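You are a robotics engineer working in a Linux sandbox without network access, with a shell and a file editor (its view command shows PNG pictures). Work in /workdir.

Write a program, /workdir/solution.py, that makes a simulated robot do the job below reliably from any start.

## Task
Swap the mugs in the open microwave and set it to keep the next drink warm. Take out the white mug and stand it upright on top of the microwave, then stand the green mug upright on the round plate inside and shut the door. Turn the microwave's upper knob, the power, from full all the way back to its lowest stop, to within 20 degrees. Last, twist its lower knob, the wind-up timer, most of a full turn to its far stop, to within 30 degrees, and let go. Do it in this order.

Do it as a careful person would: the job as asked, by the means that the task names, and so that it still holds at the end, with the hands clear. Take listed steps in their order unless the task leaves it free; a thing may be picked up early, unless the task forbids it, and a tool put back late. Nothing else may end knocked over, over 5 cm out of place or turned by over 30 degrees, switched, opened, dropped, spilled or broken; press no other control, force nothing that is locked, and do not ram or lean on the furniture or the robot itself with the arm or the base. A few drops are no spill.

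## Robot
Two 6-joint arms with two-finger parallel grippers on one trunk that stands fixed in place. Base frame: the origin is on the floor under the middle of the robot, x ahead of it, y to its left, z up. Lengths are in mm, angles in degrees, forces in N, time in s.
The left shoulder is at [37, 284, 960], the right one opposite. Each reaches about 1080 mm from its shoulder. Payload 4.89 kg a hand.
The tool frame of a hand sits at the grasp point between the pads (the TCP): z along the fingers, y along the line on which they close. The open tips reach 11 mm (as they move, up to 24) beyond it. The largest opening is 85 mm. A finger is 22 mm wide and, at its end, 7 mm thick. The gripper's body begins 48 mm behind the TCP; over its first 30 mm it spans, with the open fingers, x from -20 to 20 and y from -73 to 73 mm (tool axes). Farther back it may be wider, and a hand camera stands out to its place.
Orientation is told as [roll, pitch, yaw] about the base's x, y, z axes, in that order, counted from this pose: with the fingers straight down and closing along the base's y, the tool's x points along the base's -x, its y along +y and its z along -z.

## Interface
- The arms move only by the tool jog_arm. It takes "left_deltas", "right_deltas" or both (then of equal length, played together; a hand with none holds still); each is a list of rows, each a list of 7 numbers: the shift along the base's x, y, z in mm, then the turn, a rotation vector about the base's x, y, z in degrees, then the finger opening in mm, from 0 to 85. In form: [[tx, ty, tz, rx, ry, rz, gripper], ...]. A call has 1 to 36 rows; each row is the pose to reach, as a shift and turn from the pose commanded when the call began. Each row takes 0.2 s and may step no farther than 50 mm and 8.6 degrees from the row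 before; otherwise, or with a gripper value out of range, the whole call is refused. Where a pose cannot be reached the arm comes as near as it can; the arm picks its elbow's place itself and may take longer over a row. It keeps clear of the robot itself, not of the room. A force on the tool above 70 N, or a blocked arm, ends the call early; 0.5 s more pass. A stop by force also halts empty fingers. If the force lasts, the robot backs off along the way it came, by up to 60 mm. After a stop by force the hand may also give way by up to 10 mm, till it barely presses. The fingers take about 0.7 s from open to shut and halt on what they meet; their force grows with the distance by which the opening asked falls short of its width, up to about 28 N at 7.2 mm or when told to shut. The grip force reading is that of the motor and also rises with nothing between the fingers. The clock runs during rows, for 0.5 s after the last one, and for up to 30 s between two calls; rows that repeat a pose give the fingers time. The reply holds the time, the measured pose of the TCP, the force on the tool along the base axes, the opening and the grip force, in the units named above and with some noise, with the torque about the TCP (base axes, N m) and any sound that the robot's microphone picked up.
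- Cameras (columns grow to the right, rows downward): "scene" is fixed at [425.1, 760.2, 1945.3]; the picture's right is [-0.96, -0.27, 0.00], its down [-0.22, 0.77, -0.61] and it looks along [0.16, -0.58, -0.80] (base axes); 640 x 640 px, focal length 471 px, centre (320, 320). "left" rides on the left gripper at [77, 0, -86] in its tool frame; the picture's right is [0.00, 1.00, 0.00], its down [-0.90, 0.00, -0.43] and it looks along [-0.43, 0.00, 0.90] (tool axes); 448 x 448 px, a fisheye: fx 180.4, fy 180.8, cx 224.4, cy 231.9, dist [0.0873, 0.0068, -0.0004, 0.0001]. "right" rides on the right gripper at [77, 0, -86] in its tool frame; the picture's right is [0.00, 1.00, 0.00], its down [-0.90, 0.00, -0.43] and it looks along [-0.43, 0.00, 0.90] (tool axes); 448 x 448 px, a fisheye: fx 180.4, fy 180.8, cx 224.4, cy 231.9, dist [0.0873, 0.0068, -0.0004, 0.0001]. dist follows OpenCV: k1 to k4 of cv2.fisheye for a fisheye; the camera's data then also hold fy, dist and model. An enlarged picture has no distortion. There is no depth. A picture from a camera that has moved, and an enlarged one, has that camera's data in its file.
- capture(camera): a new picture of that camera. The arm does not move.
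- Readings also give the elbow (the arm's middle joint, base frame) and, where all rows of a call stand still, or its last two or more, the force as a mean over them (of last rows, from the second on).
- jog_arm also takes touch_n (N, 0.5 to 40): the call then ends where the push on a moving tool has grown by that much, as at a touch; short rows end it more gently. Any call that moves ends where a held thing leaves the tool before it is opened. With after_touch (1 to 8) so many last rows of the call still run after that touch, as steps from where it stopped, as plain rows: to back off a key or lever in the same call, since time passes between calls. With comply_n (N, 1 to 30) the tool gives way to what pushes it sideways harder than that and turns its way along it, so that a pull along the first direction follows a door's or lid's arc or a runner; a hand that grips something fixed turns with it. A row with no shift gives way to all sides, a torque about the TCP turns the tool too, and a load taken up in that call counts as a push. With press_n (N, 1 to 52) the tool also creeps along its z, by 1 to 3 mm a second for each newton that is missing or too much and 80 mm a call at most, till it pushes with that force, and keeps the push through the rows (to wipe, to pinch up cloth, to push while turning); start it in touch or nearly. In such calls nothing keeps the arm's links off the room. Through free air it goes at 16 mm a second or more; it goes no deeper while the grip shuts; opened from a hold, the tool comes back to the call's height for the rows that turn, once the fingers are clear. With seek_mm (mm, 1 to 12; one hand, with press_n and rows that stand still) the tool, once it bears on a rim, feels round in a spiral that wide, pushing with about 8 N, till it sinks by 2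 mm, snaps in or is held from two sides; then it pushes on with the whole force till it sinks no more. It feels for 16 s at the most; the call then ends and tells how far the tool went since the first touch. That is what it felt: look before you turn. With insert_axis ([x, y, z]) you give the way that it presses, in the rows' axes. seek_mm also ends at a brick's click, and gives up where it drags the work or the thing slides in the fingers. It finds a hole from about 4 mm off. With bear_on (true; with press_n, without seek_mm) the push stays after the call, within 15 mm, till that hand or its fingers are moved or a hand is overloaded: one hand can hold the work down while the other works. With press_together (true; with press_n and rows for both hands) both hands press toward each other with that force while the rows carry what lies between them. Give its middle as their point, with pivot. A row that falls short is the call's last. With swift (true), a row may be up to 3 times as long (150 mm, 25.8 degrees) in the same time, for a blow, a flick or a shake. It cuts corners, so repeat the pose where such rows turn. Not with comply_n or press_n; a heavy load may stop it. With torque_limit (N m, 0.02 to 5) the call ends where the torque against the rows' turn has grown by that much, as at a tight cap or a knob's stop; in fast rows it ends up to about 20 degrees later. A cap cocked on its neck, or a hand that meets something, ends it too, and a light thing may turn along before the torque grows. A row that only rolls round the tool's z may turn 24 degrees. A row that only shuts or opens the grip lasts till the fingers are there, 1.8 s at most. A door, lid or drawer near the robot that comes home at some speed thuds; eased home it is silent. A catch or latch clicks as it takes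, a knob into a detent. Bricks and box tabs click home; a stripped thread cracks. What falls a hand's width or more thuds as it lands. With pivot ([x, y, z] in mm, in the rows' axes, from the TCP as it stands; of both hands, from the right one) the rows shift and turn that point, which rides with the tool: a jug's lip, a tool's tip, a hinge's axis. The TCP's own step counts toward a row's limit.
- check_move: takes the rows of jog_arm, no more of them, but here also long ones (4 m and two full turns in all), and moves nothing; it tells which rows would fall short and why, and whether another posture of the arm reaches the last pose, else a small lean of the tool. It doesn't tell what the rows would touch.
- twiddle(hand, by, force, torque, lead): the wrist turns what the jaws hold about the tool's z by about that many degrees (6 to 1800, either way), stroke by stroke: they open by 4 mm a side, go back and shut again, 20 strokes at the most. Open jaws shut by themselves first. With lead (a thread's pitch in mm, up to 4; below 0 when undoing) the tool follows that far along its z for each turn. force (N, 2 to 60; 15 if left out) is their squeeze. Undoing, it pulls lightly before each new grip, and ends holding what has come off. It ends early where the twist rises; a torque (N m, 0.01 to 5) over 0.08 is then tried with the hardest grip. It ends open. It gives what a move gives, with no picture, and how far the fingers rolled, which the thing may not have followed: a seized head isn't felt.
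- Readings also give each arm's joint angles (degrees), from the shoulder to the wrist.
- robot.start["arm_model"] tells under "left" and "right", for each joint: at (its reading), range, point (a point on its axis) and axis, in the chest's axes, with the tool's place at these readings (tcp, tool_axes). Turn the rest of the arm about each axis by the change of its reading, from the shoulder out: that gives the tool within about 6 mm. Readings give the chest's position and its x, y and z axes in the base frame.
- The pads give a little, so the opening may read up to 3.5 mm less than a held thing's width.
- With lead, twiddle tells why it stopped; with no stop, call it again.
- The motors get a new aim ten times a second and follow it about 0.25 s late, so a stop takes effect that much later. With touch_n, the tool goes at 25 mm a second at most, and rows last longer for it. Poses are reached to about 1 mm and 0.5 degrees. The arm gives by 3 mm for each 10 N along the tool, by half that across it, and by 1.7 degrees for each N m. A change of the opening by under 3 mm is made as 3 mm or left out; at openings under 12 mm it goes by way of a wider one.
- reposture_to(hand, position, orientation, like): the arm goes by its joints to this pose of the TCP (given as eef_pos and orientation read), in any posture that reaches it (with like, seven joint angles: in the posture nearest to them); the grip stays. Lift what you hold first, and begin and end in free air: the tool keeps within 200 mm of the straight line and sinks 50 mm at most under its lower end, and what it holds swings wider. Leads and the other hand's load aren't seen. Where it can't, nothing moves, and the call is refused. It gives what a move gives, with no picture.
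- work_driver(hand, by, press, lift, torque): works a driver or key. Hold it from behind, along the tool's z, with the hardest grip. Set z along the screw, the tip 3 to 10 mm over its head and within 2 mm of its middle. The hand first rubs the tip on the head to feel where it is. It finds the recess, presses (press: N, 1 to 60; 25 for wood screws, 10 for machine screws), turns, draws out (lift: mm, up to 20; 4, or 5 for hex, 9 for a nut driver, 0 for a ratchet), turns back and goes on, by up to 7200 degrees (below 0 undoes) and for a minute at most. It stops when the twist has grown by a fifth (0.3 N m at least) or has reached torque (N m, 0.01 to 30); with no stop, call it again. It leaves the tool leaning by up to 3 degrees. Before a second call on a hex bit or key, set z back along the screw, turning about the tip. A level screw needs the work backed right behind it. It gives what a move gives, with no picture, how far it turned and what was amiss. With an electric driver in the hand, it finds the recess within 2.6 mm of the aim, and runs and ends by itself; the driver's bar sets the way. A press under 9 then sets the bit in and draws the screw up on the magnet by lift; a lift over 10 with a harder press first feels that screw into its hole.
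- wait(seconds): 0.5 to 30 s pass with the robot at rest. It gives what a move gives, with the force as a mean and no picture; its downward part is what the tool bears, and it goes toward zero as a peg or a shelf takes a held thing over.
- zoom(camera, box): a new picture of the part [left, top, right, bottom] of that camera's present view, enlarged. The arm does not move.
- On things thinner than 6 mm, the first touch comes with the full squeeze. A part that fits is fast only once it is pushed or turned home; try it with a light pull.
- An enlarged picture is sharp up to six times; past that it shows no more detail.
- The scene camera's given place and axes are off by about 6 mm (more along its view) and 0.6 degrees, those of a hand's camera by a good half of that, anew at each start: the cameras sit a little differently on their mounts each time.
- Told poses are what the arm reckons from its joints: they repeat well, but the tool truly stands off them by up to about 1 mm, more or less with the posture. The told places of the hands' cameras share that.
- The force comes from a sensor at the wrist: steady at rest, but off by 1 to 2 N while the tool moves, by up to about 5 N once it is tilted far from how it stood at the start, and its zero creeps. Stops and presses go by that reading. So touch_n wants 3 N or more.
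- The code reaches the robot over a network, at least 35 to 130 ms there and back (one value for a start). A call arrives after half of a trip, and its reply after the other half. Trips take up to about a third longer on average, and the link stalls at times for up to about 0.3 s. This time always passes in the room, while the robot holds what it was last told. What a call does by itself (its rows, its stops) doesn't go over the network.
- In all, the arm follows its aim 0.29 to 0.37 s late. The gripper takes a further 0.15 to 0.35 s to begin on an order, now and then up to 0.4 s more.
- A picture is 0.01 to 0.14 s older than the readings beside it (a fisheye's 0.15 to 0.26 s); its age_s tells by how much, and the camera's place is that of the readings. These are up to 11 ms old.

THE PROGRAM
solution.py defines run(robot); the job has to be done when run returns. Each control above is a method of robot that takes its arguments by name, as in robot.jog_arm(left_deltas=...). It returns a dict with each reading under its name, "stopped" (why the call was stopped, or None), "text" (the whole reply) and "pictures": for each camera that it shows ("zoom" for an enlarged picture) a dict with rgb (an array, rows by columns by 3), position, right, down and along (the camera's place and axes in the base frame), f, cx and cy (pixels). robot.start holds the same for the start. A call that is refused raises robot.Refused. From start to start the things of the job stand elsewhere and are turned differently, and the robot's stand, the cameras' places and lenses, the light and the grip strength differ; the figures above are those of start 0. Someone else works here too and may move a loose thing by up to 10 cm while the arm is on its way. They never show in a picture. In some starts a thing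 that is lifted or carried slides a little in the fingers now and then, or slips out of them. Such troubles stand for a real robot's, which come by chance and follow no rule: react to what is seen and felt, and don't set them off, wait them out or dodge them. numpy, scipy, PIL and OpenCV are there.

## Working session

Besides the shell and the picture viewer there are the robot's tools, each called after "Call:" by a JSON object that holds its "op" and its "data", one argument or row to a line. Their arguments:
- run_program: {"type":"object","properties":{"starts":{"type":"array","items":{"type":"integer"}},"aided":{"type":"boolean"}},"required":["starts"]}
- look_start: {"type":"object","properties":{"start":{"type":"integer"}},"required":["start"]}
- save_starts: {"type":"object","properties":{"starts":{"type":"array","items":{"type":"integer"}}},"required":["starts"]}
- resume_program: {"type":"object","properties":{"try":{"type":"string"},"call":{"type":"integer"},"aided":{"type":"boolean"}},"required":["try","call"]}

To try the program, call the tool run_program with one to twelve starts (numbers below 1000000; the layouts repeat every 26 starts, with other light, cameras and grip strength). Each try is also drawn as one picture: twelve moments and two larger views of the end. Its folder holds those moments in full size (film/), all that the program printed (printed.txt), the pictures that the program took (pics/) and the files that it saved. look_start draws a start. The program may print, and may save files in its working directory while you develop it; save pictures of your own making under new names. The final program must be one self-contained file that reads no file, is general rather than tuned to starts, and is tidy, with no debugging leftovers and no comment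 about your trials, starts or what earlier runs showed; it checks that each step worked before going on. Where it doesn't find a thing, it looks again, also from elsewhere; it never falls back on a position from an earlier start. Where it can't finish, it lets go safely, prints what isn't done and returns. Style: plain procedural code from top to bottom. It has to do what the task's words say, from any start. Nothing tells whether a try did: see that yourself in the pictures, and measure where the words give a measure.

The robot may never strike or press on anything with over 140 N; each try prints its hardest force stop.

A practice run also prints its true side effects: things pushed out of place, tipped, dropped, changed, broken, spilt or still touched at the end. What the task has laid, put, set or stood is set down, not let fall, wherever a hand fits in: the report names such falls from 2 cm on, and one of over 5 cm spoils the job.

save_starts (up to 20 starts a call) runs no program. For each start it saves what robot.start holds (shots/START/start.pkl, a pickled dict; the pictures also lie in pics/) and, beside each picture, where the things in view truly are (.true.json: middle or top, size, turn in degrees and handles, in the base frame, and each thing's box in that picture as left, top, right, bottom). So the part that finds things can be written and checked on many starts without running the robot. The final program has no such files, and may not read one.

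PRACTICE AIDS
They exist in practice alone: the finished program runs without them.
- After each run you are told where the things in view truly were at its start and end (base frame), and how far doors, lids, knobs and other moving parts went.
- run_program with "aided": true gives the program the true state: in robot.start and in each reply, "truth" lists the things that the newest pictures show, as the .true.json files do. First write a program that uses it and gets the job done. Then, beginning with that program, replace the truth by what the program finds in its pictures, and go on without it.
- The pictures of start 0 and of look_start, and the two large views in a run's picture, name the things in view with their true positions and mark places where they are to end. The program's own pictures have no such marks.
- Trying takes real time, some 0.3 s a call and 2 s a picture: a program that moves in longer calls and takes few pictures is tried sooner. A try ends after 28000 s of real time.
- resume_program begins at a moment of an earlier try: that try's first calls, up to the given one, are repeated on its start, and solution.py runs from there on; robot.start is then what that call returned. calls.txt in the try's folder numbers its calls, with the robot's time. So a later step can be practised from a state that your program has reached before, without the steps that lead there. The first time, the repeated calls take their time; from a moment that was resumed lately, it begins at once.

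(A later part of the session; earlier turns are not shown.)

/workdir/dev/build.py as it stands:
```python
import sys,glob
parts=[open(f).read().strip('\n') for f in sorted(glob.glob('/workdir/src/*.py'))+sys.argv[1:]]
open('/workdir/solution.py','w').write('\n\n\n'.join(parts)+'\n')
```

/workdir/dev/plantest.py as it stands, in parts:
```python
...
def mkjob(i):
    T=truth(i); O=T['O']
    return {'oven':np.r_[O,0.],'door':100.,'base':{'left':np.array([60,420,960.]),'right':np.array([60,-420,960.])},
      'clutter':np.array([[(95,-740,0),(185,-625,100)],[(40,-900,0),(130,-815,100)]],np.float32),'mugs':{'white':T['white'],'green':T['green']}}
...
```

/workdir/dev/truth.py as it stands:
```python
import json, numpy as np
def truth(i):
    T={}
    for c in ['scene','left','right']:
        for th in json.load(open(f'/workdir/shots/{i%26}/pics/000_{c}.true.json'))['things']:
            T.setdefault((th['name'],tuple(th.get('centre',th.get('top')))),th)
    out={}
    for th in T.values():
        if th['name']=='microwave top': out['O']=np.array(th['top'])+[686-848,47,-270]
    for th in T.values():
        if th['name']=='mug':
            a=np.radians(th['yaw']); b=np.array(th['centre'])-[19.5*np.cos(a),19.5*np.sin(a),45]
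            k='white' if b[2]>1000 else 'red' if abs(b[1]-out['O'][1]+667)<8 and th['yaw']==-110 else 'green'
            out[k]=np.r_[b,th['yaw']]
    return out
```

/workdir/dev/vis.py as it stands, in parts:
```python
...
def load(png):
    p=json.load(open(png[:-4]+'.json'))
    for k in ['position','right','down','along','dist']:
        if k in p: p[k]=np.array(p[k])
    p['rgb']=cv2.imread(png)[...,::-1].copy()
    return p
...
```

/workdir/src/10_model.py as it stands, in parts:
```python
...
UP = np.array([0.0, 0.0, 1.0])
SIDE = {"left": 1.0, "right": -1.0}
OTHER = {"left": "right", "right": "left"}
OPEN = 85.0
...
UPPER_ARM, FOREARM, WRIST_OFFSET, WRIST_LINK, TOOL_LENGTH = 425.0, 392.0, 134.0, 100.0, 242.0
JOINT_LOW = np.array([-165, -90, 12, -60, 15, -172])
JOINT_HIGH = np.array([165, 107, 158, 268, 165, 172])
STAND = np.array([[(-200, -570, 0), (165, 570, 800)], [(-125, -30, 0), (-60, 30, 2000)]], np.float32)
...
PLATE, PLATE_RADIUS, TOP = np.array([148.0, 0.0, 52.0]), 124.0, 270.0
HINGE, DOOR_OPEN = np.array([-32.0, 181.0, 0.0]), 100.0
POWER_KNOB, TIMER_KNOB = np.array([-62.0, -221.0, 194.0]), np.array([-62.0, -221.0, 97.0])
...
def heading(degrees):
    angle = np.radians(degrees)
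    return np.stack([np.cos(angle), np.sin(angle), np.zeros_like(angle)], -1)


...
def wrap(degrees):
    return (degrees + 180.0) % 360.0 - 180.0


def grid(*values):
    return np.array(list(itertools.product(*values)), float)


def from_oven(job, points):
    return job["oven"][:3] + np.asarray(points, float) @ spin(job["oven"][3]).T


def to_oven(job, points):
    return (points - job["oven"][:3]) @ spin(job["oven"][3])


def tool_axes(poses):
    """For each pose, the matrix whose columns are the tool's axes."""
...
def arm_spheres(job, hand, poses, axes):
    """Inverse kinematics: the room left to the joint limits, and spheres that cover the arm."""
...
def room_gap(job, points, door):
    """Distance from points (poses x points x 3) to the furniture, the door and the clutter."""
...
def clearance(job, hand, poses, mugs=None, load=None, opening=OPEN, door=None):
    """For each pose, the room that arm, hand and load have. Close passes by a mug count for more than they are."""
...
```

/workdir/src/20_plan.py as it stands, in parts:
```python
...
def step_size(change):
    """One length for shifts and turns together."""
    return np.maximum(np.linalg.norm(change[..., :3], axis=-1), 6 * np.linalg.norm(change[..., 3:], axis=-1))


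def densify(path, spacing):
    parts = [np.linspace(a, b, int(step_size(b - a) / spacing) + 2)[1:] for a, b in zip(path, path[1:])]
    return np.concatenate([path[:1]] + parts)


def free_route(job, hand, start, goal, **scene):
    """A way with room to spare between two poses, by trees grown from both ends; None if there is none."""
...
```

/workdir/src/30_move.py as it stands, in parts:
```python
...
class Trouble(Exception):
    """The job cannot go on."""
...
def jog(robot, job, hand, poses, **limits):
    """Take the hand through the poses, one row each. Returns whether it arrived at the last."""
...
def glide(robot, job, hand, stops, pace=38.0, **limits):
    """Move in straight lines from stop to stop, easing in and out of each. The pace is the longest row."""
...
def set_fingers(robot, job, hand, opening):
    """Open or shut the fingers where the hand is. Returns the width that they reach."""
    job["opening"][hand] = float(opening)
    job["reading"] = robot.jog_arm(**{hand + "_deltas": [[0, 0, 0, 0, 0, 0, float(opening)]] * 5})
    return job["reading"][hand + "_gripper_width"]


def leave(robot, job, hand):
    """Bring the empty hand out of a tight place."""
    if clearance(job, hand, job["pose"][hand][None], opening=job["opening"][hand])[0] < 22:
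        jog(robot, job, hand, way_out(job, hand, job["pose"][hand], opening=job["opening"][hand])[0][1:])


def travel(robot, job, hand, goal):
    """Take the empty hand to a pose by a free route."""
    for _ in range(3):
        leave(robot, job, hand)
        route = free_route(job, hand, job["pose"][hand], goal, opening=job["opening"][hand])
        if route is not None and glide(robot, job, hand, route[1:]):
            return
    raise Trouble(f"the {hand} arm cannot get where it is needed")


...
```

View /workdir/dev/m1.png

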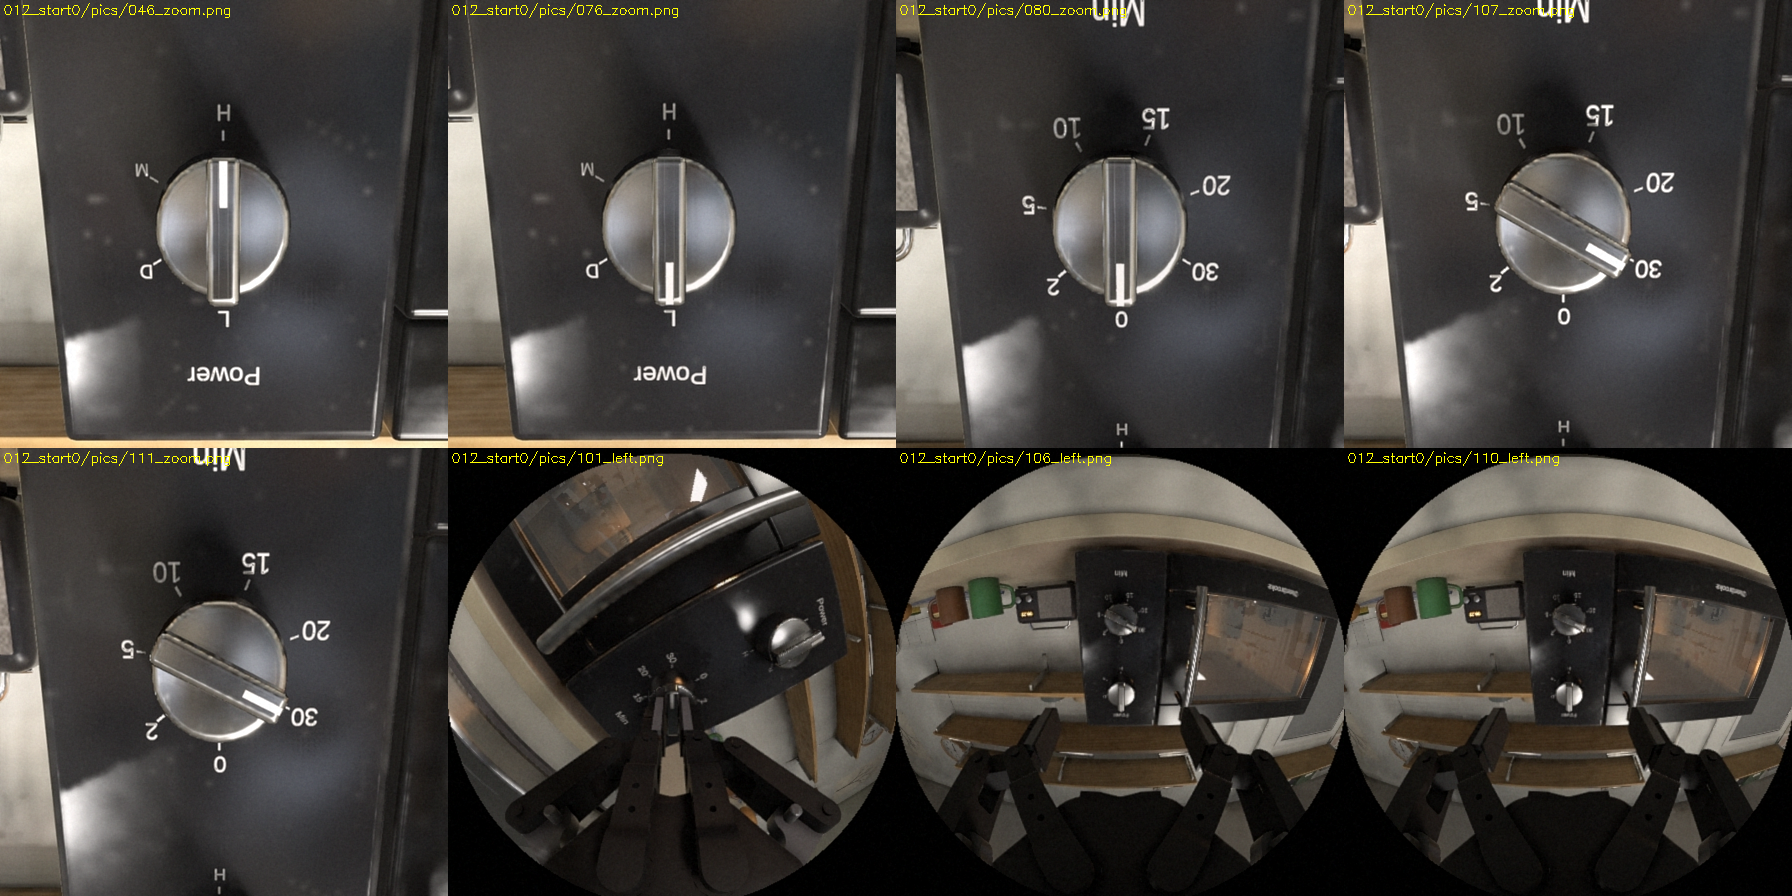

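```bash
cd /workdir; export OMP_NUM_THREADS=1 OPENBLAS_NUM_THREADS=1; cat > dev/t2.py <<'E'
import pickle,sys,numpy as np
from scipy.spatial.transform import Rotation
np.set_printoptions(precision=2,suppress=True,linewidth=200)
for i in range(0,40,4):
    s=pickle.load(open(f'shots/{i}/start.pkl','rb'))
    for h in ('left','right'):
        p=s['pictures'][h]; R=Rotation.from_euler('xyz',s[h+'_orientation'],degrees=True).as_matrix()*[-1,1,-1]
        print(i,h,(p['position']-np.array(s[h+'_eef_pos']))@R,np.array(p['along'])@R,np.array(p['right'])@R,p['f'],p['fy'],p['cx'],p['cy'],np.array(p['dist']))
E
python dev/t2.py; cat runs/012_start0/pics/046_zoom.json
```

```text
0 left [ 77.95  -0.84 -85.46] [-0.43  0.    0.9 ] [-0.  1. -0.] 180.4 180.8 224.4 231.9 [ 0.09  0.01 -0.    0.  ]
0 right [ 77.6   0.4 -86.1] [-0.43  0.    0.9 ] [-0.  1. -0.] 180.4 180.8 224.4 231.9 [ 0.09  0.01 -0.    0.  ]
4 left [ 77.8  -0.3 -85.7] [-0.43 -0.    0.9 ] [0. 1. 0.] 180.4 180.8 224.4 231.9 [ 0.09  0.01 -0.    0.  ]
4 right [ 77.2   0.1 -86. ] [-0.43  0.    0.9 ] [0. 1. 0.] 180.4 180.8 224.4 231.9 [ 0.09  0.01 -0.    0.  ]
8 left [ 76.3   -1.33 -85.3 ] [-0.43  0.    0.9 ] [ 0.  1. -0.] 180.4 180.8 224.4 231.9 [ 0.09  0.01 -0.    0.  ]
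8 right [ 77.5  -0.7 -86.3] [-0.43 -0.    0.9 ] [-0.  1.  0.] 180.4 180.8 224.4 231.9 [ 0.09  0.01 -0.    0.  ]
12 left [ 75.4    0.73 -85.6 ] [-0.43 -0.    0.9 ] [-0.  1.  0.] 180.4 180.8 224.4 231.9 [ 0.09  0.01 -0.    0.  ]
12 right [ 75.7   -0.43 -86.2 ] [-0.43  0.    0.9 ] [ 0.  1. -0.] 180.4 180.8 224.4 231.9 [ 0.09  0.01 -0.    0.  ]
16 left [ 76.2   1.1 -85.6] [-0.43 -0.    0.9 ] [-0.  1. -0.] 180.4 180.8 224.4 231.9 [ 0.09  0.01 -0.    0.  ]
16 right [ 76.   -0.3 -86.3] [-0.43  0.    0.9 ] [-0.  1. -0.] 180.4 180.8 224.4 231.9 [ 0.09  0.01 -0.    0.  ]
20 left [ 77.    -1.2  -85.47] [-0.43 -0.    0.9 ] [-0.  1. -0.] 180.4 180.8 224.4 231.9 [ 0.09  0.01 -0.    0.  ]
20 right [ 77.7  -0.1 -86. ] [-0.43 -0.    0.9 ] [-0.  1. -0.] 180.4 180.8 224.4 231.9 [ 0.09  0.01 -0.    0.  ]
24 left [ 78.   -0.2 -85.6] [-0.43  0.    0.9 ] [-0.  1. -0.] 180.4 180.8 224.4 231.9 [ 0.09  0.01 -0.    0.  ]
24 right [ 77.3   1.  -86.2] [-0.43 -0.    0.9 ] [-0.  1. -0.] 180.4 180.8 224.4 231.9 [ 0.09  0.01 -0.    0.  ]
28 left [ 75.8  -0.7 -85.5] [-0.43  0.    0.9 ] [-0.  1. -0.] 180.4 180.8 224.4 231.9 [ 0.09  0.01 -0.    0.  ]
28 right [ 76.7   -0.95 -85.97] [-0.43  0.    0.9 ] [-0.  1. -0.] 180.4 180.8 224.4 231.9 [ 0.09  0.01 -0.    0.  ]
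32 left [ 75.55  -0.6  -85.53] [-0.43  0.    0.9 ] [ 0.  1. -0.] 180.4 180.8 224.4 231.9 [ 0.09  0.01 -0.    0.  ]
32 right [ 76.9  -1.1 -86.2] [-0.43 -0.    0.9 ] [0. 1. 0.] 180.4 180.8 224.4 231.9 [ 0.09  0.01 -0.    0.  ]
36 left [ 77.6    0.74 -85.5 ] [-0.43 -0.    0.9 ] [0. 1. 0.] 180.4 180.8 224.4 231.9 [ 0.09  0.01 -0.    0.  ]
36 right [ 76.85   0.75 -86.14] [-0.43 -0.    0.9 ] [0. 1. 0.] 180.4 180.8 224.4 231.9 [ 0.09  0.01 -0.    0.  ]
{"position": [422.0, 25.3, 1147.0], "right": [0.0031, 1.0, 0.0001], "down": [-0.4244, 0.0013, 0.9055], "along": [0.9055, -0.0029, 0.4244], "f": 721.7, "cx": 221.1, "cy": 471.6, "age_s": 0.186}
```

```bash
cd /workdir; export OMP_NUM_THREADS=1 OPENBLAS_NUM_THREADS=1; cat > src/25_plan2.py <<'E'
def door_point(job, angle, along, out, height):
    """Points that ride with the door: along it from the hinge and out from its outer face."""
    return from_oven(job, HINGE + heading(-90 - angle) * along + heading(180 - angle) * np.reshape(out, (-1, 1)) + UP * height)


def tip_poses(points, yaw, pitch, roll=0.0):
    """Poses that put the tips of the shut fingers at the points."""
    poses = np.column_stack(np.broadcast_arrays(*np.transpose(points), yaw, pitch, roll))
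    poses[:, :3] -= 24 * tool_axes(poses)[:, :, 2]
    return poses


def plan_swing(job, hand):
    """The arc on which the fingers, behind the door's top edge, push it furthest, and the door's angle after it.

    The arc begins above the door. It ends short where the door would meet the arm or its shoulder.
    """
    angles = np.r_[job["door"], job["door"], np.arange(job["door"] - 2, AJAR - 1, -2)]
    yaws = np.arange(-90, 151, 15.0)
    yaw, angle = np.repeat(yaws, len(angles)), np.tile(angles, len(yaws))
    best, best_merit = (None, job["door"]), 0.0
    for along, pitch in grid((170, 210, 250, 280), (85, 70, 52, 38)):
        lean = np.maximum(np.cos(np.radians(180 - angle - yaw)), 0) / np.tan(np.radians(pitch))
        out = (13 + 25 * lean).reshape(len(yaws), -1)
        out[:, :2] = np.maximum(out[:, :2], 48)
        arcs = tip_poses(door_point(job, angle, along, out, TOP - 22), job["oven"][3] + yaw, pitch)
        arcs[::len(angles), 2] += 50
        slack, centres, radii = arm_spheres(job, hand, arcs, tool_axes(arcs))
        housing = job["base"][hand] + (centres[:, :1] - job["base"][hand]) * np.array([[0.13], [0.55]])
        room = np.minimum.reduce([slack, (room_gap(job, centres, angle) - radii).min(1),
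                                  2 * (room_gap(job, housing, angle) - HOUSING).min(1),
                                  2 * clearance(job, hand, arcs, opening=0.0, door=0.0)])
        room = np.minimum.accumulate(room.reshape(len(yaws), -1), axis=1)
        last = np.maximum((room > 6).sum(1) - 1, 0)
        merit = (last > 1) * (30 * last + np.minimum(room[np.arange(len(yaws)), last], 45) + 0.04 * along + 0.2 * pitch - 0.03 * np.abs(yaws))
        i = merit.argmax()
        if merit[i] > best_merit:
            best, best_merit = (arcs.reshape(len(yaws), -1, 6)[i, :last[i] + 1], angles[last[i]]), merit[i]
    return best


def plan_latch(job):
    """The hand, and its poses before and past the door's shut place, for the push above the door's handle."""
    options = []
    for hand, (yaw, pitch) in itertools.product(SIDE, grid((0, -20, 20), (35, 55))):
        poses = tip_poses(door_point(job, 0.0, 312, [35 + 6 * job["door"], 0, -10], TOP - 17), job["oven"][3] + yaw, pitch)
        slack, centres, radii = arm_spheres(job, hand, poses, tool_axes(poses))
        room = min(slack.min(), (room_gap(job, centres, job["door"]) - radii).min(), 40)
        options.append((room - 0.2 * abs(yaw) - 0.2 * pitch + SIDE[hand], hand, poses))
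    return max(options, key=lambda option: option[0])[1:]


def knob_poses(job, knob, depth, roll):
    """Level poses on a knob's axis, with the fingertips so deep past the front of its blade."""
    depth, roll = np.broadcast_arrays(np.atleast_1d(depth), roll)
    return tip_poses(from_oven(job, knob + depth[:, None] * [1.0, 0, 0]), job["oven"][3], 0.0, roll)


def knob_hand(job):
    """The hand with the most room to work both knobs."""
    poses = np.concatenate([knob_poses(job, knob, -8, np.linspace(-150, 150, 11)) for knob in (POWER_KNOB, TIMER_KNOB)])
    room = {}
    for hand in SIDE:
        slack, centres, radii = arm_spheres(job, hand, poses, tool_axes(poses))
        room[hand] = min(slack.min(), (room_gap(job, centres, 0.0) - radii).min(), 30) + SIDE[hand]
    return max(room, key=room.get)


def vantages(job, hand, target, distance, yaw, pitch, roll=0.0):
    """Free poses from which the camera sees the target, the nearest to the wished one first."""
    offsets = np.random.default_rng(0).normal(size=(500, 5)) * np.linspace(0, 2.5, 500)[:, None]
    offsets = offsets[np.argsort(np.linalg.norm(offsets, axis=1))]
    wishes = np.array([job["oven"][3] + yaw, pitch, roll, distance, 12]) + offsets * [12, 8, 8, distance / 8, 8]
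    poses = np.c_[np.zeros((len(wishes), 3)), wishes[:, :3]]
    aside = np.radians(np.clip(wishes[:, 4:], -15, 28))
    sight = (tool_axes(poses) @ np.c_[-np.sin(aside), 0 * aside, np.cos(aside)][..., None])[..., 0]
    eye = target - sight * wishes[:, 3:4]
    poses[:, :3] = eye - tool_axes(poses) @ CAMERA
    unhidden = room_gap(job, np.linspace(eye, target - 50 * sight, 25, axis=1), job["door"]).min(1) > 25
    return poses[unhidden & (clearance(job, hand, poses) > 32)]
E
python - <<'E'
s=open('/workdir/src/10_model.py').read()
s=s.replace('''JOINT_LOW =''','''HOUSING, CAMERA = 77.0, np.array([77.0, 0.0, -86.0])
JOINT_LOW =''')
s=s.replace("JOINT_HIGH = np.array([165, 107, 158, 268, 165, 172])","JOINT_HIGH = np.array([165, 107, 162, 268, 165, 172])")
s=s.replace("HINGE, DOOR_OPEN = np.array([-32.0, 181.0, 0.0]), 100.0","HINGE, DOOR_OPEN, AJAR = np.array([-32.0, 181.0, 0.0]), 100.0, 8.0")
open('/workdir/src/10_model.py','w').write(s)
s=open('/workdir/src/30_move.py').read()
a=s.index('def travel')
s=s[:a]+'''def travel(robot, job, hand, goals):
    """Take the empty hand, by a free route, to the first of the poses that it can get to."""
    for goal in np.resize(goals, (4, 6)):
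        leave(robot, job, hand)
        route = free_route(job, hand, job["pose"][hand], goal, opening=job["opening"][hand])
        if route is not None and glide(robot, job, hand, route[1:]):
            return
    raise Trouble(f"the {hand} arm cannot get where it is needed")


def park(robot, job, hand):
    """Lift the hand away to its own side."""
    pose = np.r_[job["base"][hand] + [290, 130 * SIDE[hand], 490], 25 * SIDE[hand], 70, 0]
    if step_size(pose - job["pose"][hand]) > 1:
        travel(robot, job, hand, pose)


def take_turn(robot, job, hand, opening=OPEN):
    """Get the other arm out of the way and this hand's fingers ready."""
    park(robot, job, OTHER[hand])
    if job["opening"][hand] != opening:
        leave(robot, job, hand)
        set_fingers(robot, job, hand, opening)
'''
open('/workdir/src/30_move.py','w').write(s)
E
cat > src/40_see.py <<'E'
# ---------------------------------------------------------------- seeing

def in_camera(job, view, points):
    """Points in the camera's frame, with the correction found for its mount."""
    mount = job["mounts"].get(view["hand"], np.zeros(6))
    local = (points - view["position"]) @ np.array([view["right"], view["down"], view["along"]]).T
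    return (local - mount[:3]) @ Rotation.from_rotvec(mount[3:], degrees=True).as_matrix()


def project(job, view, points):
    x, y, z = np.moveaxis(in_camera(job, view, points), -1, 0)
    if view.get("model") == "fisheye":
        radius = np.hypot(x, y) + 1e-9
        angle = np.minimum(np.arctan2(radius, z), 1.6)
        scale = angle * np.polyval([*view["dist"][::-1], 1], angle**2) / radius
    else:
        scale = 1 / np.maximum(z, 1.0)
    return np.stack([view["cx"] + view["f"] * x * scale, view["cy"] + view.get("fy", view["f"]) * y * scale], -1)


def look(robot, job, hand):
    job["reading"] = robot.wait(seconds=0.5)
    return {**robot.capture(camera=hand)["pictures"][hand], "hand": hand}


def enlarge(robot, job, view, target, span):
    """A closer picture of what lies within span mm around the target, from where the view was taken."""
    middle = project(job, view, target)
    half = np.clip(view["f"] * np.arctan2(span, np.linalg.norm(target - view["position"])), 38, 150)
    middle = np.clip(middle, half + 1, len(view["rgb"]) - half - 1)
    box = [int(value) for value in np.r_[middle - half, middle + half]]
    return {**robot.zoom(camera=view["hand"], box=box)["pictures"]["zoom"], "hand": view["hand"]}


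def look_from(robot, job, hand, target, *wish):
    poses = vantages(job, hand, target, *wish)
    if not len(poses):
        raise Trouble(f"the {hand} arm has no room to take a look")
    travel(robot, job, hand, poses)
    return look(robot, job, hand)
E
cat > src/50_job.py <<'E'
# ---------------------------------------------------------------- the steps

def find_oven(robot, job):
    """Find the lit opening from above, then measure it from close by with the hand that will reach in."""
    for hand in SIDE:
        lookout = np.r_[job["base"][hand] + [310, -90 * SIDE[hand], 500], -10 * SIDE[hand], 55, 0]
        glide(robot, job, hand, np.array([np.r_[job["pose"][hand][:2], lookout[2], job["pose"][hand][3:]], lookout]))
    job["oven"] = rough_oven(job, [look(robot, job, hand) for hand in SIDE])
    job["hand"] = "left" if job["oven"][1] > 50 else "right"
    calibrate(robot, job, job["hand"])


def calibrate(robot, job, hand):
    """Fit the oven's place and the mount of this hand's camera to views from several sides."""
    take_turn(robot, job, hand)
    for yaw, pitch, roll in ((20, 35, 55), (-10, 35, -55), (5, 25, 0)):
        opening = from_oven(job, [0, 0, 140])
        view = look_from(robot, job, hand, opening, 300, yaw, pitch, roll)
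        job["oven views"].append(view)
        keep('oven_zoom', enlarge(robot, job, view, opening, 230))
    fit_oven(job, hand)


def find_white(robot, job):
    hand, middle = job["hand"], from_oven(job, PLATE + 45 * UP)
    take_turn(robot, job, hand)
    views = [enlarge(robot, job, look_from(robot, job, hand, middle, 380, yaw, 28), middle, 160) for yaw in (-10, 20)]
    job["mugs"]["white"] = find_mug(job, views, "white")


def find_green(robot, job):
    hand, middle = "right", from_oven(job, [170, -520, 0])
    take_turn(robot, job, hand)
    views = [look_from(robot, job, hand, middle, 480, yaw, 55) for yaw in (35, -5)]
    job["clutter"] = survey(job, views)
    keep('counter_zoom', enlarge(robot, job, views[1], middle, 300))
    mug = find_mug(job, views, "green")
    close = [enlarge(robot, job, views[1], mug[:3] + 45 * UP, 110)]
    job["mugs"]["green"] = mug
    close.append(enlarge(robot, job, look_from(robot, job, hand, mug[:3] + 45 * UP, 330, 25, 65), mug[:3] + 45 * UP, 110))
    job["mugs"]["green"] = find_mug(job, close, "green")


def see_again(robot, job, hand, name):
    """Look from here at a mug that should stand at its known place. Returns how far off it is, or None."""
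    mug = job["mugs"][name]
    view = enlarge(robot, job, look(robot, job, hand), mug[:3] + 45 * UP, 100)
    seen = find_mug(job, [view], name)
    if seen is None:
        return None
    job["mugs"][name] = seen
    return seen[:3] - mug[:3]


def holding(job, hand):
    return 72 < job["reading"][hand + "_gripper_width"] < 82


def move_mug(robot, job, name, plan):
    """Carry out a plan. Returns whether the mug was then seen standing where it was meant to."""
    hand = plan["hand"]
    if hand not in job["mounts"]:
        calibrate(robot, job, hand)
    take_turn(robot, job, hand)
    travel(robot, job, hand, plan["reach"][0])
    shift = see_again(robot, job, hand, name)
    say(job, hand, f"at reach {name} {plan['hold']} {shift}")
    if shift is None or np.linalg.norm(shift) > 4:
        return False
    shift = np.r_[shift, 0, 0, 0]
    arrived = jog(robot, job, hand, plan["reach"] + shift, touch_n=6)
    keep('hold', look(robot, job, hand))
    say(job, hand, "at hold")
    if not arrived:
        return False
    set_fingers(robot, job, hand, 0)
    say(job, hand, "gripped")
    if not holding(job, hand):
        set_fingers(robot, job, hand, OPEN)
        return False
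    jog(robot, job, hand, densify(np.vstack([job["pose"][hand], plan["lift"] + shift]), 6)[1:])
    keep('lifted', look(robot, job, hand))
    say(job, hand, "lifted")
    if holding(job, hand):
        glide(robot, job, hand, plan["carry"], 24)
        keep('carried', look(robot, job, hand))
        say(job, hand, "carried")
    if not holding(job, hand):
        set_fingers(robot, job, hand, OPEN)
        return False
    if jog(robot, job, hand, plan["lower"], touch_n=4.5):
        say(job, hand, "lowered")
        jog(robot, job, hand, job["pose"][hand] - np.arange(1.5, 16, 1.5)[:, None] * np.r_[UP, 0, 0, 0], touch_n=4)
    say(job, hand, f"touched {job['pose'][hand][2] - plan['hold'][2] - plan['placed'][2]:.1f}")
    set_fingers(robot, job, hand, OPEN)
    pose = job["pose"][hand]
    job["mugs"][name] = np.r_[pose[:2] + heading(pose[3])[:2] * plan["hold"][3], plan["placed"][2:]]
    leave(robot, job, hand)
    shift = see_again(robot, job, hand, name)
    say(job, hand, f"left it {shift}")
    return shift is not None


def bring(robot, job, name, find, make_plan, height):
    """Move a mug, in as many steps as it takes, until it stands at that height above the counter."""
    known = False
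    for _ in range(8):
        if not known:
            find(robot, job)
        if abs(to_oven(job, job["mugs"][name][:3])[2] - height) < 10:
            return
        plan = make_plan(job, job["hand"])
        known = plan is not None and move_mug(robot, job, name, plan)
    raise Trouble(f"the {name} mug could not be brought to its place")


def take_out_white(robot, job):
    bring(robot, job, "white", find_white, plan_white, TOP)


def put_in_green(robot, job):
    bring(robot, job, "green", find_green, plan_green, PLATE[2])


def swing_door(robot, job):
    """Push the door until it is ajar. Where the left shoulder is in its way, that arm tucks back and the right goes on."""
    for hand in SIDE:
        arc, angle = plan_swing(job, hand)
        if arc is not None:
            if hand == "left":
                take_turn(robot, job, hand, 0)
            else:
                travel(robot, job, "left", np.r_[job["base"]["left"] + [-130, -150, 500], -90, 90, 0])
                set_fingers(robot, job, hand, 0)
            travel(robot, job, hand, arc[0])
            if not jog(robot, job, hand, densify(arc, 12)[1:], touch_n=15):
                raise Trouble("something stops the door")
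            say(job, hand, f"swung {angle}")
            job["door"] = angle
            glide(robot, job, hand, job["pose"][hand] + np.r_[8 * heading(job["oven"][3] + 180 - angle) + 55 * UP, 0, 0, 0], 20)
        if job["door"] <= AJAR:
            return
    raise Trouble("neither arm can swing the door")


def shut_door(robot, job):
    swing_door(robot, job)
    hand, (before, shut, past) = plan_latch(job)
    take_turn(robot, job, hand, 0)
    travel(robot, job, hand, before)
    inward = heading(job["oven"][3])
    for force in (12, 25, 40):
        glide(robot, job, hand, past, 6, touch_n=force)
        say(job, hand, f"latch {(shut[:3] - job['pose'][hand][:3]) @ inward:.1f}")
        glide(robot, job, hand, shut - np.r_[28 * inward, 0, 0, 0], 12)
        glide(robot, job, hand, past, 5, touch_n=3.5)
        gap = (shut[:3] - job["pose"][hand][:3]) @ inward
        say(job, hand, f"feel {gap:.1f}")
        glide(robot, job, hand, shut - np.r_[28 * inward, 0, 0, 0], 12)
        if gap < 11:
            job["door"] = 0.0
            return
    raise Trouble("the door does not latch")


def read_knob(robot, job, hand, knob):
    """The angle of a knob's pointer, clockwise from straight up."""
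    target = from_oven(job, knob)
    return pointer_angle(job, enlarge(robot, job, look_from(robot, job, hand, target, 200, 0, 14), target, 50), knob)


def turn_knob(robot, job, knob, stop):
    """Turn a knob by its blade, in strokes, until it meets its stop and points there."""
    hand = knob_hand(job)
    take_turn(robot, job, hand)
    angle = read_knob(robot, job, hand, knob)
    way = np.sign(stop - angle)
    set_fingers(robot, job, hand, 26)
    travel(robot, job, hand, knob_poses(job, knob, -22, 0.0))
    for stroke in range(3):
        roll = way * ((way * angle + 150) % 180 - 150) if stroke else wrap(2 * angle) / 2
        glide(robot, job, hand, knob_poses(job, knob, -8, [job["pose"][hand][5], roll]))
        glide(robot, job, hand, knob_poses(job, knob, 14, roll), 5, touch_n=4)
        say(job, hand, f"knob touch {to_oven(job, job['pose'][hand][:3]) - knob}")
        glide(robot, job, hand, job["pose"][hand] - np.r_[2 * heading(job["oven"][3]), 0, 0, 0], 5)
        set_fingers(robot, job, hand, 0)
        left = abs(stop - angle)
        turns = np.r_[np.arange(7, left - 25, 7), np.arange(max(left - 25, 2), left + 12, 2.5)]
        turns = turns[turns <= 150 - way * roll]
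        free = jog(robot, job, hand, job["pose"][hand] + way * turns[:, None] * np.eye(6)[5], torque_limit=0.25)
        angle += job["pose"][hand][5] - roll
        say(job, hand, f"stroke {angle}")
        set_fingers(robot, job, hand, 26)
        if not free:
            break
    glide(robot, job, hand, knob_poses(job, knob, [-8, -22], [job["pose"][hand][5], 0.0])[0], 10)
    glide(robot, job, hand, knob_poses(job, knob, -22, 0.0))
    set_fingers(robot, job, hand, OPEN)
    print("pointer", read_knob(robot, job, hand, knob))


def turn_power_down(robot, job):
    turn_knob(robot, job, POWER_KNOB, 0.0)


def wind_timer(robot, job):
    turn_knob(robot, job, TIMER_KNOB, 300.0)


def run(robot):
    start = robot.start
    job = {"reading": start, "door": DOOR_OPEN, "mugs": {}, "mounts": {}, "oven views": [],
           "clutter": np.array([[(-20, -1400, 0), (600, -277, 100)]], np.float32),
           "base": {hand: np.add(start["chest position"], start["arm_model"][hand]["point"][0]) for hand in SIDE},
           "pose": {hand: np.r_[start[hand + "_eef_pos"], start[hand + "_orientation"][2], 90, 0] for hand in SIDE},
           "opening": dict.fromkeys(SIDE, OPEN)}
    begin(robot, job)
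    for step in (find_oven, take_out_white, put_in_green, shut_door, turn_power_down, wind_timer):
        step(robot, job)
    for hand in SIDE:
        park(robot, job, hand)
E
cat > dev/log.py <<'E'
import pickle
DEV={'n':0,'truth':[],'kept':[]}
def say(job,hand,tag):
    r=job['reading']
    extra=[l[:70] for l in r['text'].split('\n') if not l.startswith(('time','left_','right_','chest','head','left joints','right joints','stopped'))]
    print(f"{r['time']:.0f}s",hand,tag,np.round(to_oven(job,np.array(r[hand+'_eef_pos'])),1),'F',r[hand+'_contact_force'],'w',r[hand+'_gripper_width'],(r['stopped'] or '')[:90],extra or '')
def keep(tag,view):
    view['tag'].append(tag); return view
def begin(robot,job):
    np.set_printoptions(precision=1,suppress=True,linewidth=200)
    DEV['job']=job
    if 'truth' in robot.start: DEV['start_truth']=robot.start['truth']
    for nm in ('capture','zoom'):
        def wrapit(f):
            def g(**kw):
                r=f(**kw)
                for k,p in r['pictures'].items():
                    import traceback
                    p['tag']=[fr.name for fr in traceback.extract_stack()[4:-1]]; p['truth']=r.get('truth'); p['hand']=kw['camera']; p['n']=DEV['n']; p['pose']=job['pose'].get(kw['camera']); p['oven']=job.get('oven'); p['mugs']=dict(job['mugs']); p['door']=job['door']; p['mounts']=dict(job['mounts']); DEV['n']+=1
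                    DEV['kept'].append(p)
                return r
            return g
        setattr(robot,nm,wrapit(getattr(robot,nm)))
    jog_arm=robot.jog_arm
    def j(**kw):
        r=jog_arm(**kw)
        bad=[l for l in r['text'].split('\n') if 'leant' in l or 'thud' in l or 'short' in l]
        if bad or (r['stopped'] and 'touch_n' not in kw and 'torque_limit' not in kw): print('!!',r['time'],bad,r['stopped'])
        return r
    robot.jog_arm=j
_run=run
def run(robot):
    try: _run(robot)
    finally: pickle.dump(DEV['kept'],open('views.pkl','wb'))
E
cat > dev/aided.py <<'E'
def true_oven():
    top=[t for t in DEV['start_truth'] if t['name']=='microwave top'][0]['top']
    return np.r_[np.array(top)+[-162,47,-270],0.]
def rough_oven(job,views): return true_oven()+np.r_[np.random.normal(size=3)*6,np.random.normal()]
def fit_oven(job,hand): job['oven']=true_oven(); job['mounts'][hand]=np.zeros(6)
def true_mugs(job,views):
    out={}
    for v in views:
        for t in v['truth']:
            if t['name']=='mug':
                a=np.radians(t['yaw']); b=np.r_[np.array(t['centre'])-[19.5*np.cos(a),19.5*np.sin(a),45],t['yaw']]; l=to_oven(job,b[:3])
                k='red' if l[2]<20 and (t['yaw']==-110 or l[1]<-660) else 'green' if l[2]<20 else 'white' if l[2]>200 or not DEV.get('out') else 'green'
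                if l[2]>260: DEV['out']=True
                out[k]=b
                if t['tilt']: print('tilt',t)
    return out
def find_mug(job,views,name): return true_mugs(job,views).get(name)
def survey(job,views):
    r=to_oven(job,true_mugs(job,views)['red'][:3])
    return np.array([[r+(-60,-80,0),r+(45,45,100)],[(40,-900,0),(130,-815,100)]],np.float32)
def pointer_angle(job,view,knob):
    return [t['now'] for t in view['truth'] if ('power' if knob is POWER_KNOB else 'timer') in t['name']][0]
E
python dev/build.py dev/log.py dev/aided.py; cat > dev/t1.py <<'E'
import sys; sys.path.insert(0,'/workdir/dev')
from plantest import *
exec(open('/workdir/src/25_plan2.py').read())
np.set_printoptions(linewidth=200,suppress=True,precision=0)
for i in (0,1,4,5,7,10,11,22,25):
    job=mkjob(i); job['clutter']=np.array([[(-20, -1400, 0), (600, -277, 100)]], np.float32)
    hand='left' if job['oven'][1]>50 else 'right'; job['mugs']={}
    print(i,job['oven'])
    for h in SIDE:
        print(' ',h,[ (lambda v:v[0,3:] if len(v) else None)(vantages(job,h,from_oven(job,[0,0,140]),300,*w)) for w in ((20, 35, 55), (-10, 35, -55), (5, 25, 0))])
    print('  white',[vantages(job,hand,from_oven(job,PLATE+45*UP),380,y,28)[0,3:] for y in (-10,20)],'green',[vantages(job,'right',from_oven(job,[170,-520,0]),480,y,55)[0,3:] for y in (35,-5)])
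    job['mugs']={'white':np.r_[job['oven'][:3]+[90,-47,270],180]}
    for hand in SIDE:
        arc,a=plan_swing(job,hand); job['door']=a
        print('  swing',hand,None if arc is None else (arc[0],a))
        if a<=AJAR: break
    h,P=plan_latch(job); job['door']=0.; k=knob_hand(job)
    print('  latch',h,P[0],'knob',k,[vantages(job,k,from_oven(job,kn),200,0,14)[0,3:] for kn in (POWER_KNOB,TIMER_KNOB)], clearance(job,k,np.r_[knob_poses(job,POWER_KNOB,-22,0.),knob_poses(job,TIMER_KNOB,-22,0.)],opening=26.))
E
python dev/t1.py
```

```text
0 [686. 247. 980.   0.]
  left [array([20., 35., 55.]), array([ -8.,  34., -53.]), array([ 5., 25.,  0.])]
  right [array([20., 35., 55.]), array([-10.,  35., -55.]), array([ 5., 25.,  0.])]Traceback (most recent call last):
  File "/workdir/dev/t1.py", line 11, in <module>
    print('  white',[vantages(job,hand,from_oven(job,PLATE+45*UP),380,y,28)[0,3:] for y in (-10,20)],'green',[vantages(job,'right',from_oven(job,[170,-520,0]),480,y,55)[0,3:] for y in (35,-5)])
                                                                                                              ~~~~~~~~~~~~~~~~~~~~~~~~~~~~~~~~~~~~~~~~~~~~~~~~~~~~~~~~~~^^^^^^
IndexError: index 0 is out of bounds for axis 0 with size 0
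```

```bash
cd /workdir; export OMP_NUM_THREADS=1 OPENBLAS_NUM_THREADS=1; python - <<'E'
s=open('/workdir/src/25_plan2.py').read()
s=s.replace('''    unhidden = room_gap(job, np.linspace(eye, target - 50 * sight, 25, axis=1), job["door"]).min(1) > 25
''','''    unhidden = room_gap({**job, "clutter": []}, np.linspace(eye, target - 70 * sight, 25, axis=1), job["door"]).min(1) > 25
''')
open('/workdir/src/25_plan2.py','w').write(s)
E
python dev/build.py dev/log.py dev/aided.py; python dev/t1.py
```

```text
0 [686. 247. 980.   0.]
  left [array([20., 35., 55.]), array([ -8.,  34., -53.]), array([ 5., 25.,  0.])]
  right [array([20., 35., 55.]), array([-10.,  35., -55.]), array([ 5., 25.,  0.])]
  white [array([ 4., 28.,  4.]), array([20., 28.,  0.])] green [array([35., 55.,  0.]), array([-5., 55.,  0.])]
  swing left (array([ 384.,  524., 1302.,    0.,   85.,    0.]), np.float64(8.0))
  latch left [ 551.  116. 1247.    0.   35.    0.] knob left [array([ 0., 14.,  0.]), array([ 0., 14.,  0.])] [24. 24.]
1 [686. 447. 980.   0.]
  left [array([20., 35., 55.]), array([-10.,  35., -55.]), array([ 5., 25.,  0.])]
  right [array([20., 35., 55.]), array([  8.,  38., -50.]), array([12., 23.,  0.])]
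  white [array([-10.,  28.,   0.]), array([20., 28.,  0.])] green [array([35., 55.,  0.]), array([-5., 55.,  0.])]
  swing left (array([ 384.,  724., 1302.,    0.,   85.,    0.]), np.float64(8.0))
  latch left [ 551.  316. 1247.    0.   35.    0.] knob left [array([ 0., 14.,  0.]), array([ 0., 14.,  0.])] [24. 24.]
4 [536. 297. 980.   0.]
  left [array([20., 35., 55.]), array([-16.,  43., -47.]), array([ 9., 23., -1.])]
  right [array([20., 35., 55.]), array([-10.,  35., -55.]), array([ 5., 25.,  0.])]
  white [array([ 4., 28.,  4.]), array([20., 28.,  0.])] green [array([35., 55.,  0.]), array([-5., 55.,  0.])]
  swing left (array([ 239.,  566., 1301.,  105.,   70.,    0.]), np.float64(8.0))
  latch left [ 401.  166. 1247.    0.   35.    0.] knob left [array([ 0., 14.,  0.]), array([ 0., 14.,  0.])] [24. 24.]
5 [ 586. -253.  980.    0.]
  left [array([12., 44., 58.]), array([-10.,  39., -56.]), array([-11.,  34.,  -2.])]
  right [array([20., 36., 55.]), array([-10.,  35., -55.]), array([ 2., 25., -0.])]
  white [array([-10.,  28.,   0.]), array([20., 28.,  0.])] green [array([35., 55.,  0.]), array([-5., 55.,  0.])]
  swing left (array([ 274.,   31., 1297.,  -30.,   52.,    0.]), np.float64(8.0))
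  latch left [ 453. -377. 1247.  -20.   35.    0.] knob right [array([-12.,  24.,   2.]), array([ 9., 22.,  4.])] [19. -3.]
7 [736. 497. 980.   0.]
  left [array([20., 35., 55.]), array([-10.,  35., -55.]), array([ 5., 25.,  0.])]
  right [array([26., 30., 60.]), array([ 25.,  23., -53.]), array([18., 26., -4.])]
  white [array([-10.,  28.,   0.]), array([20., 28.,  0.])] green [array([35., 55.,  0.]), array([-5., 55.,  0.])]
  swing left (array([ 434.,  774., 1302.,    0.,   85.,    0.]), np.float64(8.0))
  latch left [ 601.  366. 1247.    0.   35.    0.] knob left [array([ 0., 14.,  0.]), array([ 0., 14.,  0.])] [24. 24.]
10 [486. 347. 980.   0.]
  left [array([20., 35., 55.]), array([ 19.,  28., -47.]), array([17., 24.,  3.])]
  right [array([20., 35., 55.]), array([ -6.,  34., -53.]), array([ 5., 25.,  0.])]
  white [array([ 6., 31.,  2.]), array([20., 28.,  0.])] green [array([35., 55.,  0.]), array([-5., 55.,  0.])]
  swing left (array([ 260.,  593., 1293.,  105.,   38.,    0.]), np.float64(84.0))
  swing right (array([ 166.,  528., 1293.,   75.,   38.,    0.]), np.float64(8.0))
  latch left [ 351.  216. 1247.    0.   35.    0.] knob left [array([ 0., 14.,  0.]), array([ 0., 14.,  0.])] [24. 24.]
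11 [ 635. -103.  980.    0.]
  left [array([19., 35., 55.]), array([-17.,  39., -55.]), array([12., 34.,  1.])]
  right [array([20., 35., 55.]), array([-10.,  35., -55.]), array([ 5., 25.,  0.])]
  white [array([-10.,  28.,   0.]), array([20., 28.,  0.])] green [array([35., 55.,  0.]), array([-5., 55.,  0.])]
  swing left (array([ 327.,  174., 1301.,    0.,   70.,    0.]), np.float64(8.0))
  latch left [ 500. -234. 1247.    0.   35.    0.] knob left [array([ 0., 14.,  0.]), array([ 0., 14.,  0.])] [24. 24.]
22 [736. 397. 980.   0.]
  left [array([20., 35., 55.]), array([-10.,  35., -55.]), array([ 5., 25.,  0.])]
  right [array([20., 35., 55.]), array([ -3.,  27., -53.]), array([ 5., 25., -0.])]
  white [array([-3., 26.,  0.]), array([20., 28.,  0.])] green [array([35., 55.,  0.]), array([-5., 55.,  0.])]
  swing left (array([ 434.,  674., 1302.,    0.,   85.,    0.]), np.float64(8.0))
  latch left [ 601.  266. 1247.    0.   35.    0.] knob left [array([ 0., 14.,  0.]), array([ 0., 14.,  0.])] [24. 24.]
25 [586. 347. 980.   0.]
  left [array([20., 35., 55.]), array([-14.,  37., -58.]), array([12., 23.,  0.])]
  right [array([20., 35., 55.]), array([ -3.,  33., -55.]), array([ 5., 25.,  0.])]
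  white [array([-10.,  28.,  -0.]), array([20., 28.,  0.])] green [array([35., 55.,  0.]), array([-5., 55.,  0.])]
  swing left (array([ 354.,  611., 1302.,   15.,   85.,    0.]), np.float64(8.0))
  latch left [ 451.  216. 1247.    0.   35.    0.] knob left [array([ 0., 14.,  0.]), array([ 0., 14.,  0.])] [24. 24.]
```

```bash
cd /workdir; python - <<'E'
s=open('/workdir/src/25_plan2.py').read()
s=s.replace("(85, 70, 52, 38)):","(85, 70, 52) if hand == \"left\" else (52, 38)):")
open('/workdir/src/25_plan2.py','w').write(s)
E
python dev/build.py dev/log.py dev/aided.py
```

```text
(no output)
```

Call:
{"op": "run_program", "data": {
  "starts": [0],
  "aided": true
}}

```text
start 0: the program crashed; ended at 170 s after 102 calls; force stops 0; side effects: none; picture: runs/013_start0/film.png
truly, at the start (base frame, mm): mug middle [821.0, 254.0, 1077.0], turned 36.0 degrees; microwave top top [848.0, 200.0, 1250.0], turned -90.0 degrees; mug middle [843.0, -288.0, 1025.0], turned 45.0 degrees; microwave door middle [482.0, 444.0, 1121.0], turned to 100.0 degrees (shut 0.0, open 100.0); microwave power dial middle [640.0, 26.0, 1174.0], turned to 180.0 degrees (shut 0.0, open 180.0); microwave timer dial middle [640.0, 26.0, 1077.0], turned to 0.0 degrees (shut 0.0, open 300.0)
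truly, at the end (base frame, mm): mug middle [772.0, 207.0, 1295.0], turned 38.0 degrees; mug middle [724.0, -167.0, 1025.0], turned 15.0 degrees; microwave door middle [482.0, 444.0, 1121.0], turned to 100.0 degrees (shut 0.0, open 100.0); microwave power dial middle [640.0, 26.0, 1174.0], turned to 180.0 degrees (shut 0.0, open 180.0); microwave timer dial middle [640.0, 26.0, 1077.0], turned to 0.0 degrees (shut 0.0, open 300.0); mug middle [823.0, -438.0, 1025.0], turned -110.0 degrees
truly, parts that move: microwave door turns from 0 (shut) to 100 (open) degrees: 100 at the start, 100 to 100 on the way, 100 at the end; microwave power dial turns from 0 (shut) to 180 (open) degrees: 180 at the start, 180 to 180 on the way, 180 at the end; microwave timer dial turns from 0 (shut) to 300 (open) degrees: 0 at the start, 0 to 0 on the way, 0 at the end; microwave turntable turns from 0 (shut) to 90 (open) degrees: -0 at the start, -1 to -0 on the way, -1 at the end; radio volume knob turns from 0 (shut) to 270 (open) degrees: 0 at the start, 0 to 0 on the way, 0 at the end; radio tuning knob turns from 0 (shut) to 270 (open) degrees: 0 at the start, 0 to 0 on the way, 0 at the end
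left left it [-2.5 -1.2  0. ] [ 37.9 -58.3 397.4] F [0.6, 1.8, 1.2] w 85.2  
126s right at reach green [80. 70. 70.  1.] [0. 0. 0.] [ 142.3 -553.3  128. ] F [0.3, 0.9, 1.2] w 85.2  
131s right at hold [ 143.3 -550.3   69.8] F [0.6, 0.6, 1.7] w 85.2  
133s right gripped [ 143.4 -550.4   69.9] F [-0.1, 1.4, 1.5] w 79.2  
136s right lifted [ 144.2 -546.5   98.2] F [0.7, 0.5, -4.2] w 79.2  
141s right carried [  20.9 -418.4  101.4] F [0.1, 0.1, -3.9] w 79.2  
143s right lowered [  19.3 -421.1   75.6] F [0.0, 0.0, -3.9] w 79.2  
145s right touched 0.0 [  19.5 -420.6   70. ] F [0.0, 0.3, -2.2] w 79.2 stopped in row 7 (right hand): the force on the tool changed by as much as was asked; the  
151s right left it [-1.   0.8  0. ] [  17.1 -423.3  128.4] F [-0.3, 0.4, 0.0] w 85.2  
!! 166.9 ["left hand out of reach, approached as far as the arm can: row 2 (row 2: the arm would meet the robot's body; short by 13.0 mm and 1.0 degrees)"] None
!! 167.8 ["left hand out of reach, approached as far as the arm can: row 1 (row 1: the arm would meet the robot's body; short by 12.0 mm and 1.0 degrees)"] None
!! 168.8 ["left hand out of reach, approached as far as the arm can: row 1 (row 1: the arm would meet the robot's body; short by 12.0 mm and 1.0 degrees)"] None
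!! 169.7 ["left hand out of reach, approached as far as the arm can: row 1 (row 1: the arm would meet the robot's body; short by 12.0 mm and 1.0 degrees)"] None
Traceback (most recent call last):
  File "solution.py", line 886, in run
    try: _run(robot)
         ~~~~^^^^^^^
  File "solution.py", line 849, in run
    step(robot, job)
    ~~~~^^^^^^^^^^^^
  File "solution.py", line 752, in put_in_green
    bring(robot, job, "green", find_green, plan_green, PLATE[2])
    ~~~~~^^^^^^^^^^^^^^^^^^^^^^^^^^^^^^^^^^^^^^^^^^^^^^^^^^^^^^^
  File "solution.py", line 743, in bring
    known = plan is not None and move_mug(robot, job, name, plan)
                                 ~~~~~~~~^^^^^^^^^^^^^^^^^^^^^^^^
  File "solution.py", line 695, in move_mug
    travel(robot, job, hand, plan["reach"][0])
    ~~~~~~^^^^^^^^^^^^^^^^^^^^^^^^^^^^^^^^^^^^
  File "solution.py", line 571, in travel
    raise Trouble(f"the {hand} arm cannot get where it is needed")
<run_path>.Trouble: the left arm cannot get where it is needed
```

```bash
cd /workdir; cut -c1-250 runs/013_start0/printed.txt
```

```text
46s left at reach white [16. 25. 62.  1.] [0. 0. 0.] [ 57.1 -18.6 129.7] F [0.6, 2.2, 0.9] w 85.2  
51s left at hold [118.1  -4.5 114.4] F [0.4, 1.3, 1.0] w 85.2  
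54s left gripped [118.   -4.6 114.6] F [-0.3, 1.4, 0.7] w 78.3  
61s left lifted [ 17.4 -18.  142.5] F [0.6, 2.1, -1.4] w 77.7  
72s left carried [ 66.9 -51.5 365. ] F [0.7, 1.8, -1.3] w 77.7  
74s left touched 27.3 [ 72.2 -51.  359.3] F [1.2, 1.6, -1.7] w 77.7 stopped in row 3 (left hand): the force on the tool changed by as much as was asked; the c 
79s left left it [-2.5 -1.2  0. ] [ 37.9 -58.3 397.4] F [0.6, 1.8, 1.2] w 85.2  
126s right at reach green [80. 70. 70.  1.] [0. 0. 0.] [ 142.3 -553.3  128. ] F [0.3, 0.9, 1.2] w 85.2  
131s right at hold [ 143.3 -550.3   69.8] F [0.6, 0.6, 1.7] w 85.2  
133s right gripped [ 143.4 -550.4   69.9] F [-0.1, 1.4, 1.5] w 79.2  
136s right lifted [ 144.2 -546.5   98.2] F [0.7, 0.5, -4.2] w 79.2  
141s right carried [  20.9 -418.4  101.4] F [0.1, 0.1, -3.9] w 79.2  
143s right lowered [  19.3 -421.1   75.6] F [0.0, 0.0, -3.9] w 79.2  
145s right touched 0.0 [  19.5 -420.6   70. ] F [0.0, 0.3, -2.2] w 79.2 stopped in row 7 (right hand): the force on the tool changed by as much as was asked; the  
151s right left it [-1.   0.8  0. ] [  17.1 -423.3  128.4] F [-0.3, 0.4, 0.0] w 85.2  
!! 166.9 ["left hand out of reach, approached as far as the arm can: row 2 (row 2: the arm would meet the robot's body; short by 13.0 mm and 1.0 degrees)"] None
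!! 167.8 ["left hand out of reach, approached as far as the arm can: row 1 (row 1: the arm would meet the robot's body; short by 12.0 mm and 1.0 degrees)"] None
!! 168.8 ["left hand out of reach, approached as far as the arm can: row 1 (row 1: the arm would meet the robot's body; short by 12.0 mm and 1.0 degrees)"] None
!! 169.7 ["left hand out of reach, approached as far as the arm can: row 1 (row 1: the arm would meet the robot's body; short by 12.0 mm and 1.0 degrees)"] None
Traceback (most recent call last):
  File "solution.py", line 886, in run
    try: _run(robot)
         ~~~~^^^^^^^
  File "solution.py", line 849, in run
    step(robot, job)
    ~~~~^^^^^^^^^^^^
  File "solution.py", line 752, in put_in_green
    bring(robot, job, "green", find_green, plan_green, PLATE[2])
    ~~~~~^^^^^^^^^^^^^^^^^^^^^^^^^^^^^^^^^^^^^^^^^^^^^^^^^^^^^^^
  File "solution.py", line 743, in bring
    known = plan is not None and move_mug(robot, job, name, plan)
                                 ~~~~~~~~^^^^^^^^^^^^^^^^^^^^^^^^
  File "solution.py", line 695, in move_mug
    travel(robot, job, hand, plan["reach"][0])
    ~~~~~~^^^^^^^^^^^^^^^^^^^^^^^^^^^^^^^^^^^^
  File "solution.py", line 571, in travel
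    raise Trouble(f"the {hand} arm cannot get where it is needed")
<run_path>.Trouble: the left arm cannot get where it is needed
```

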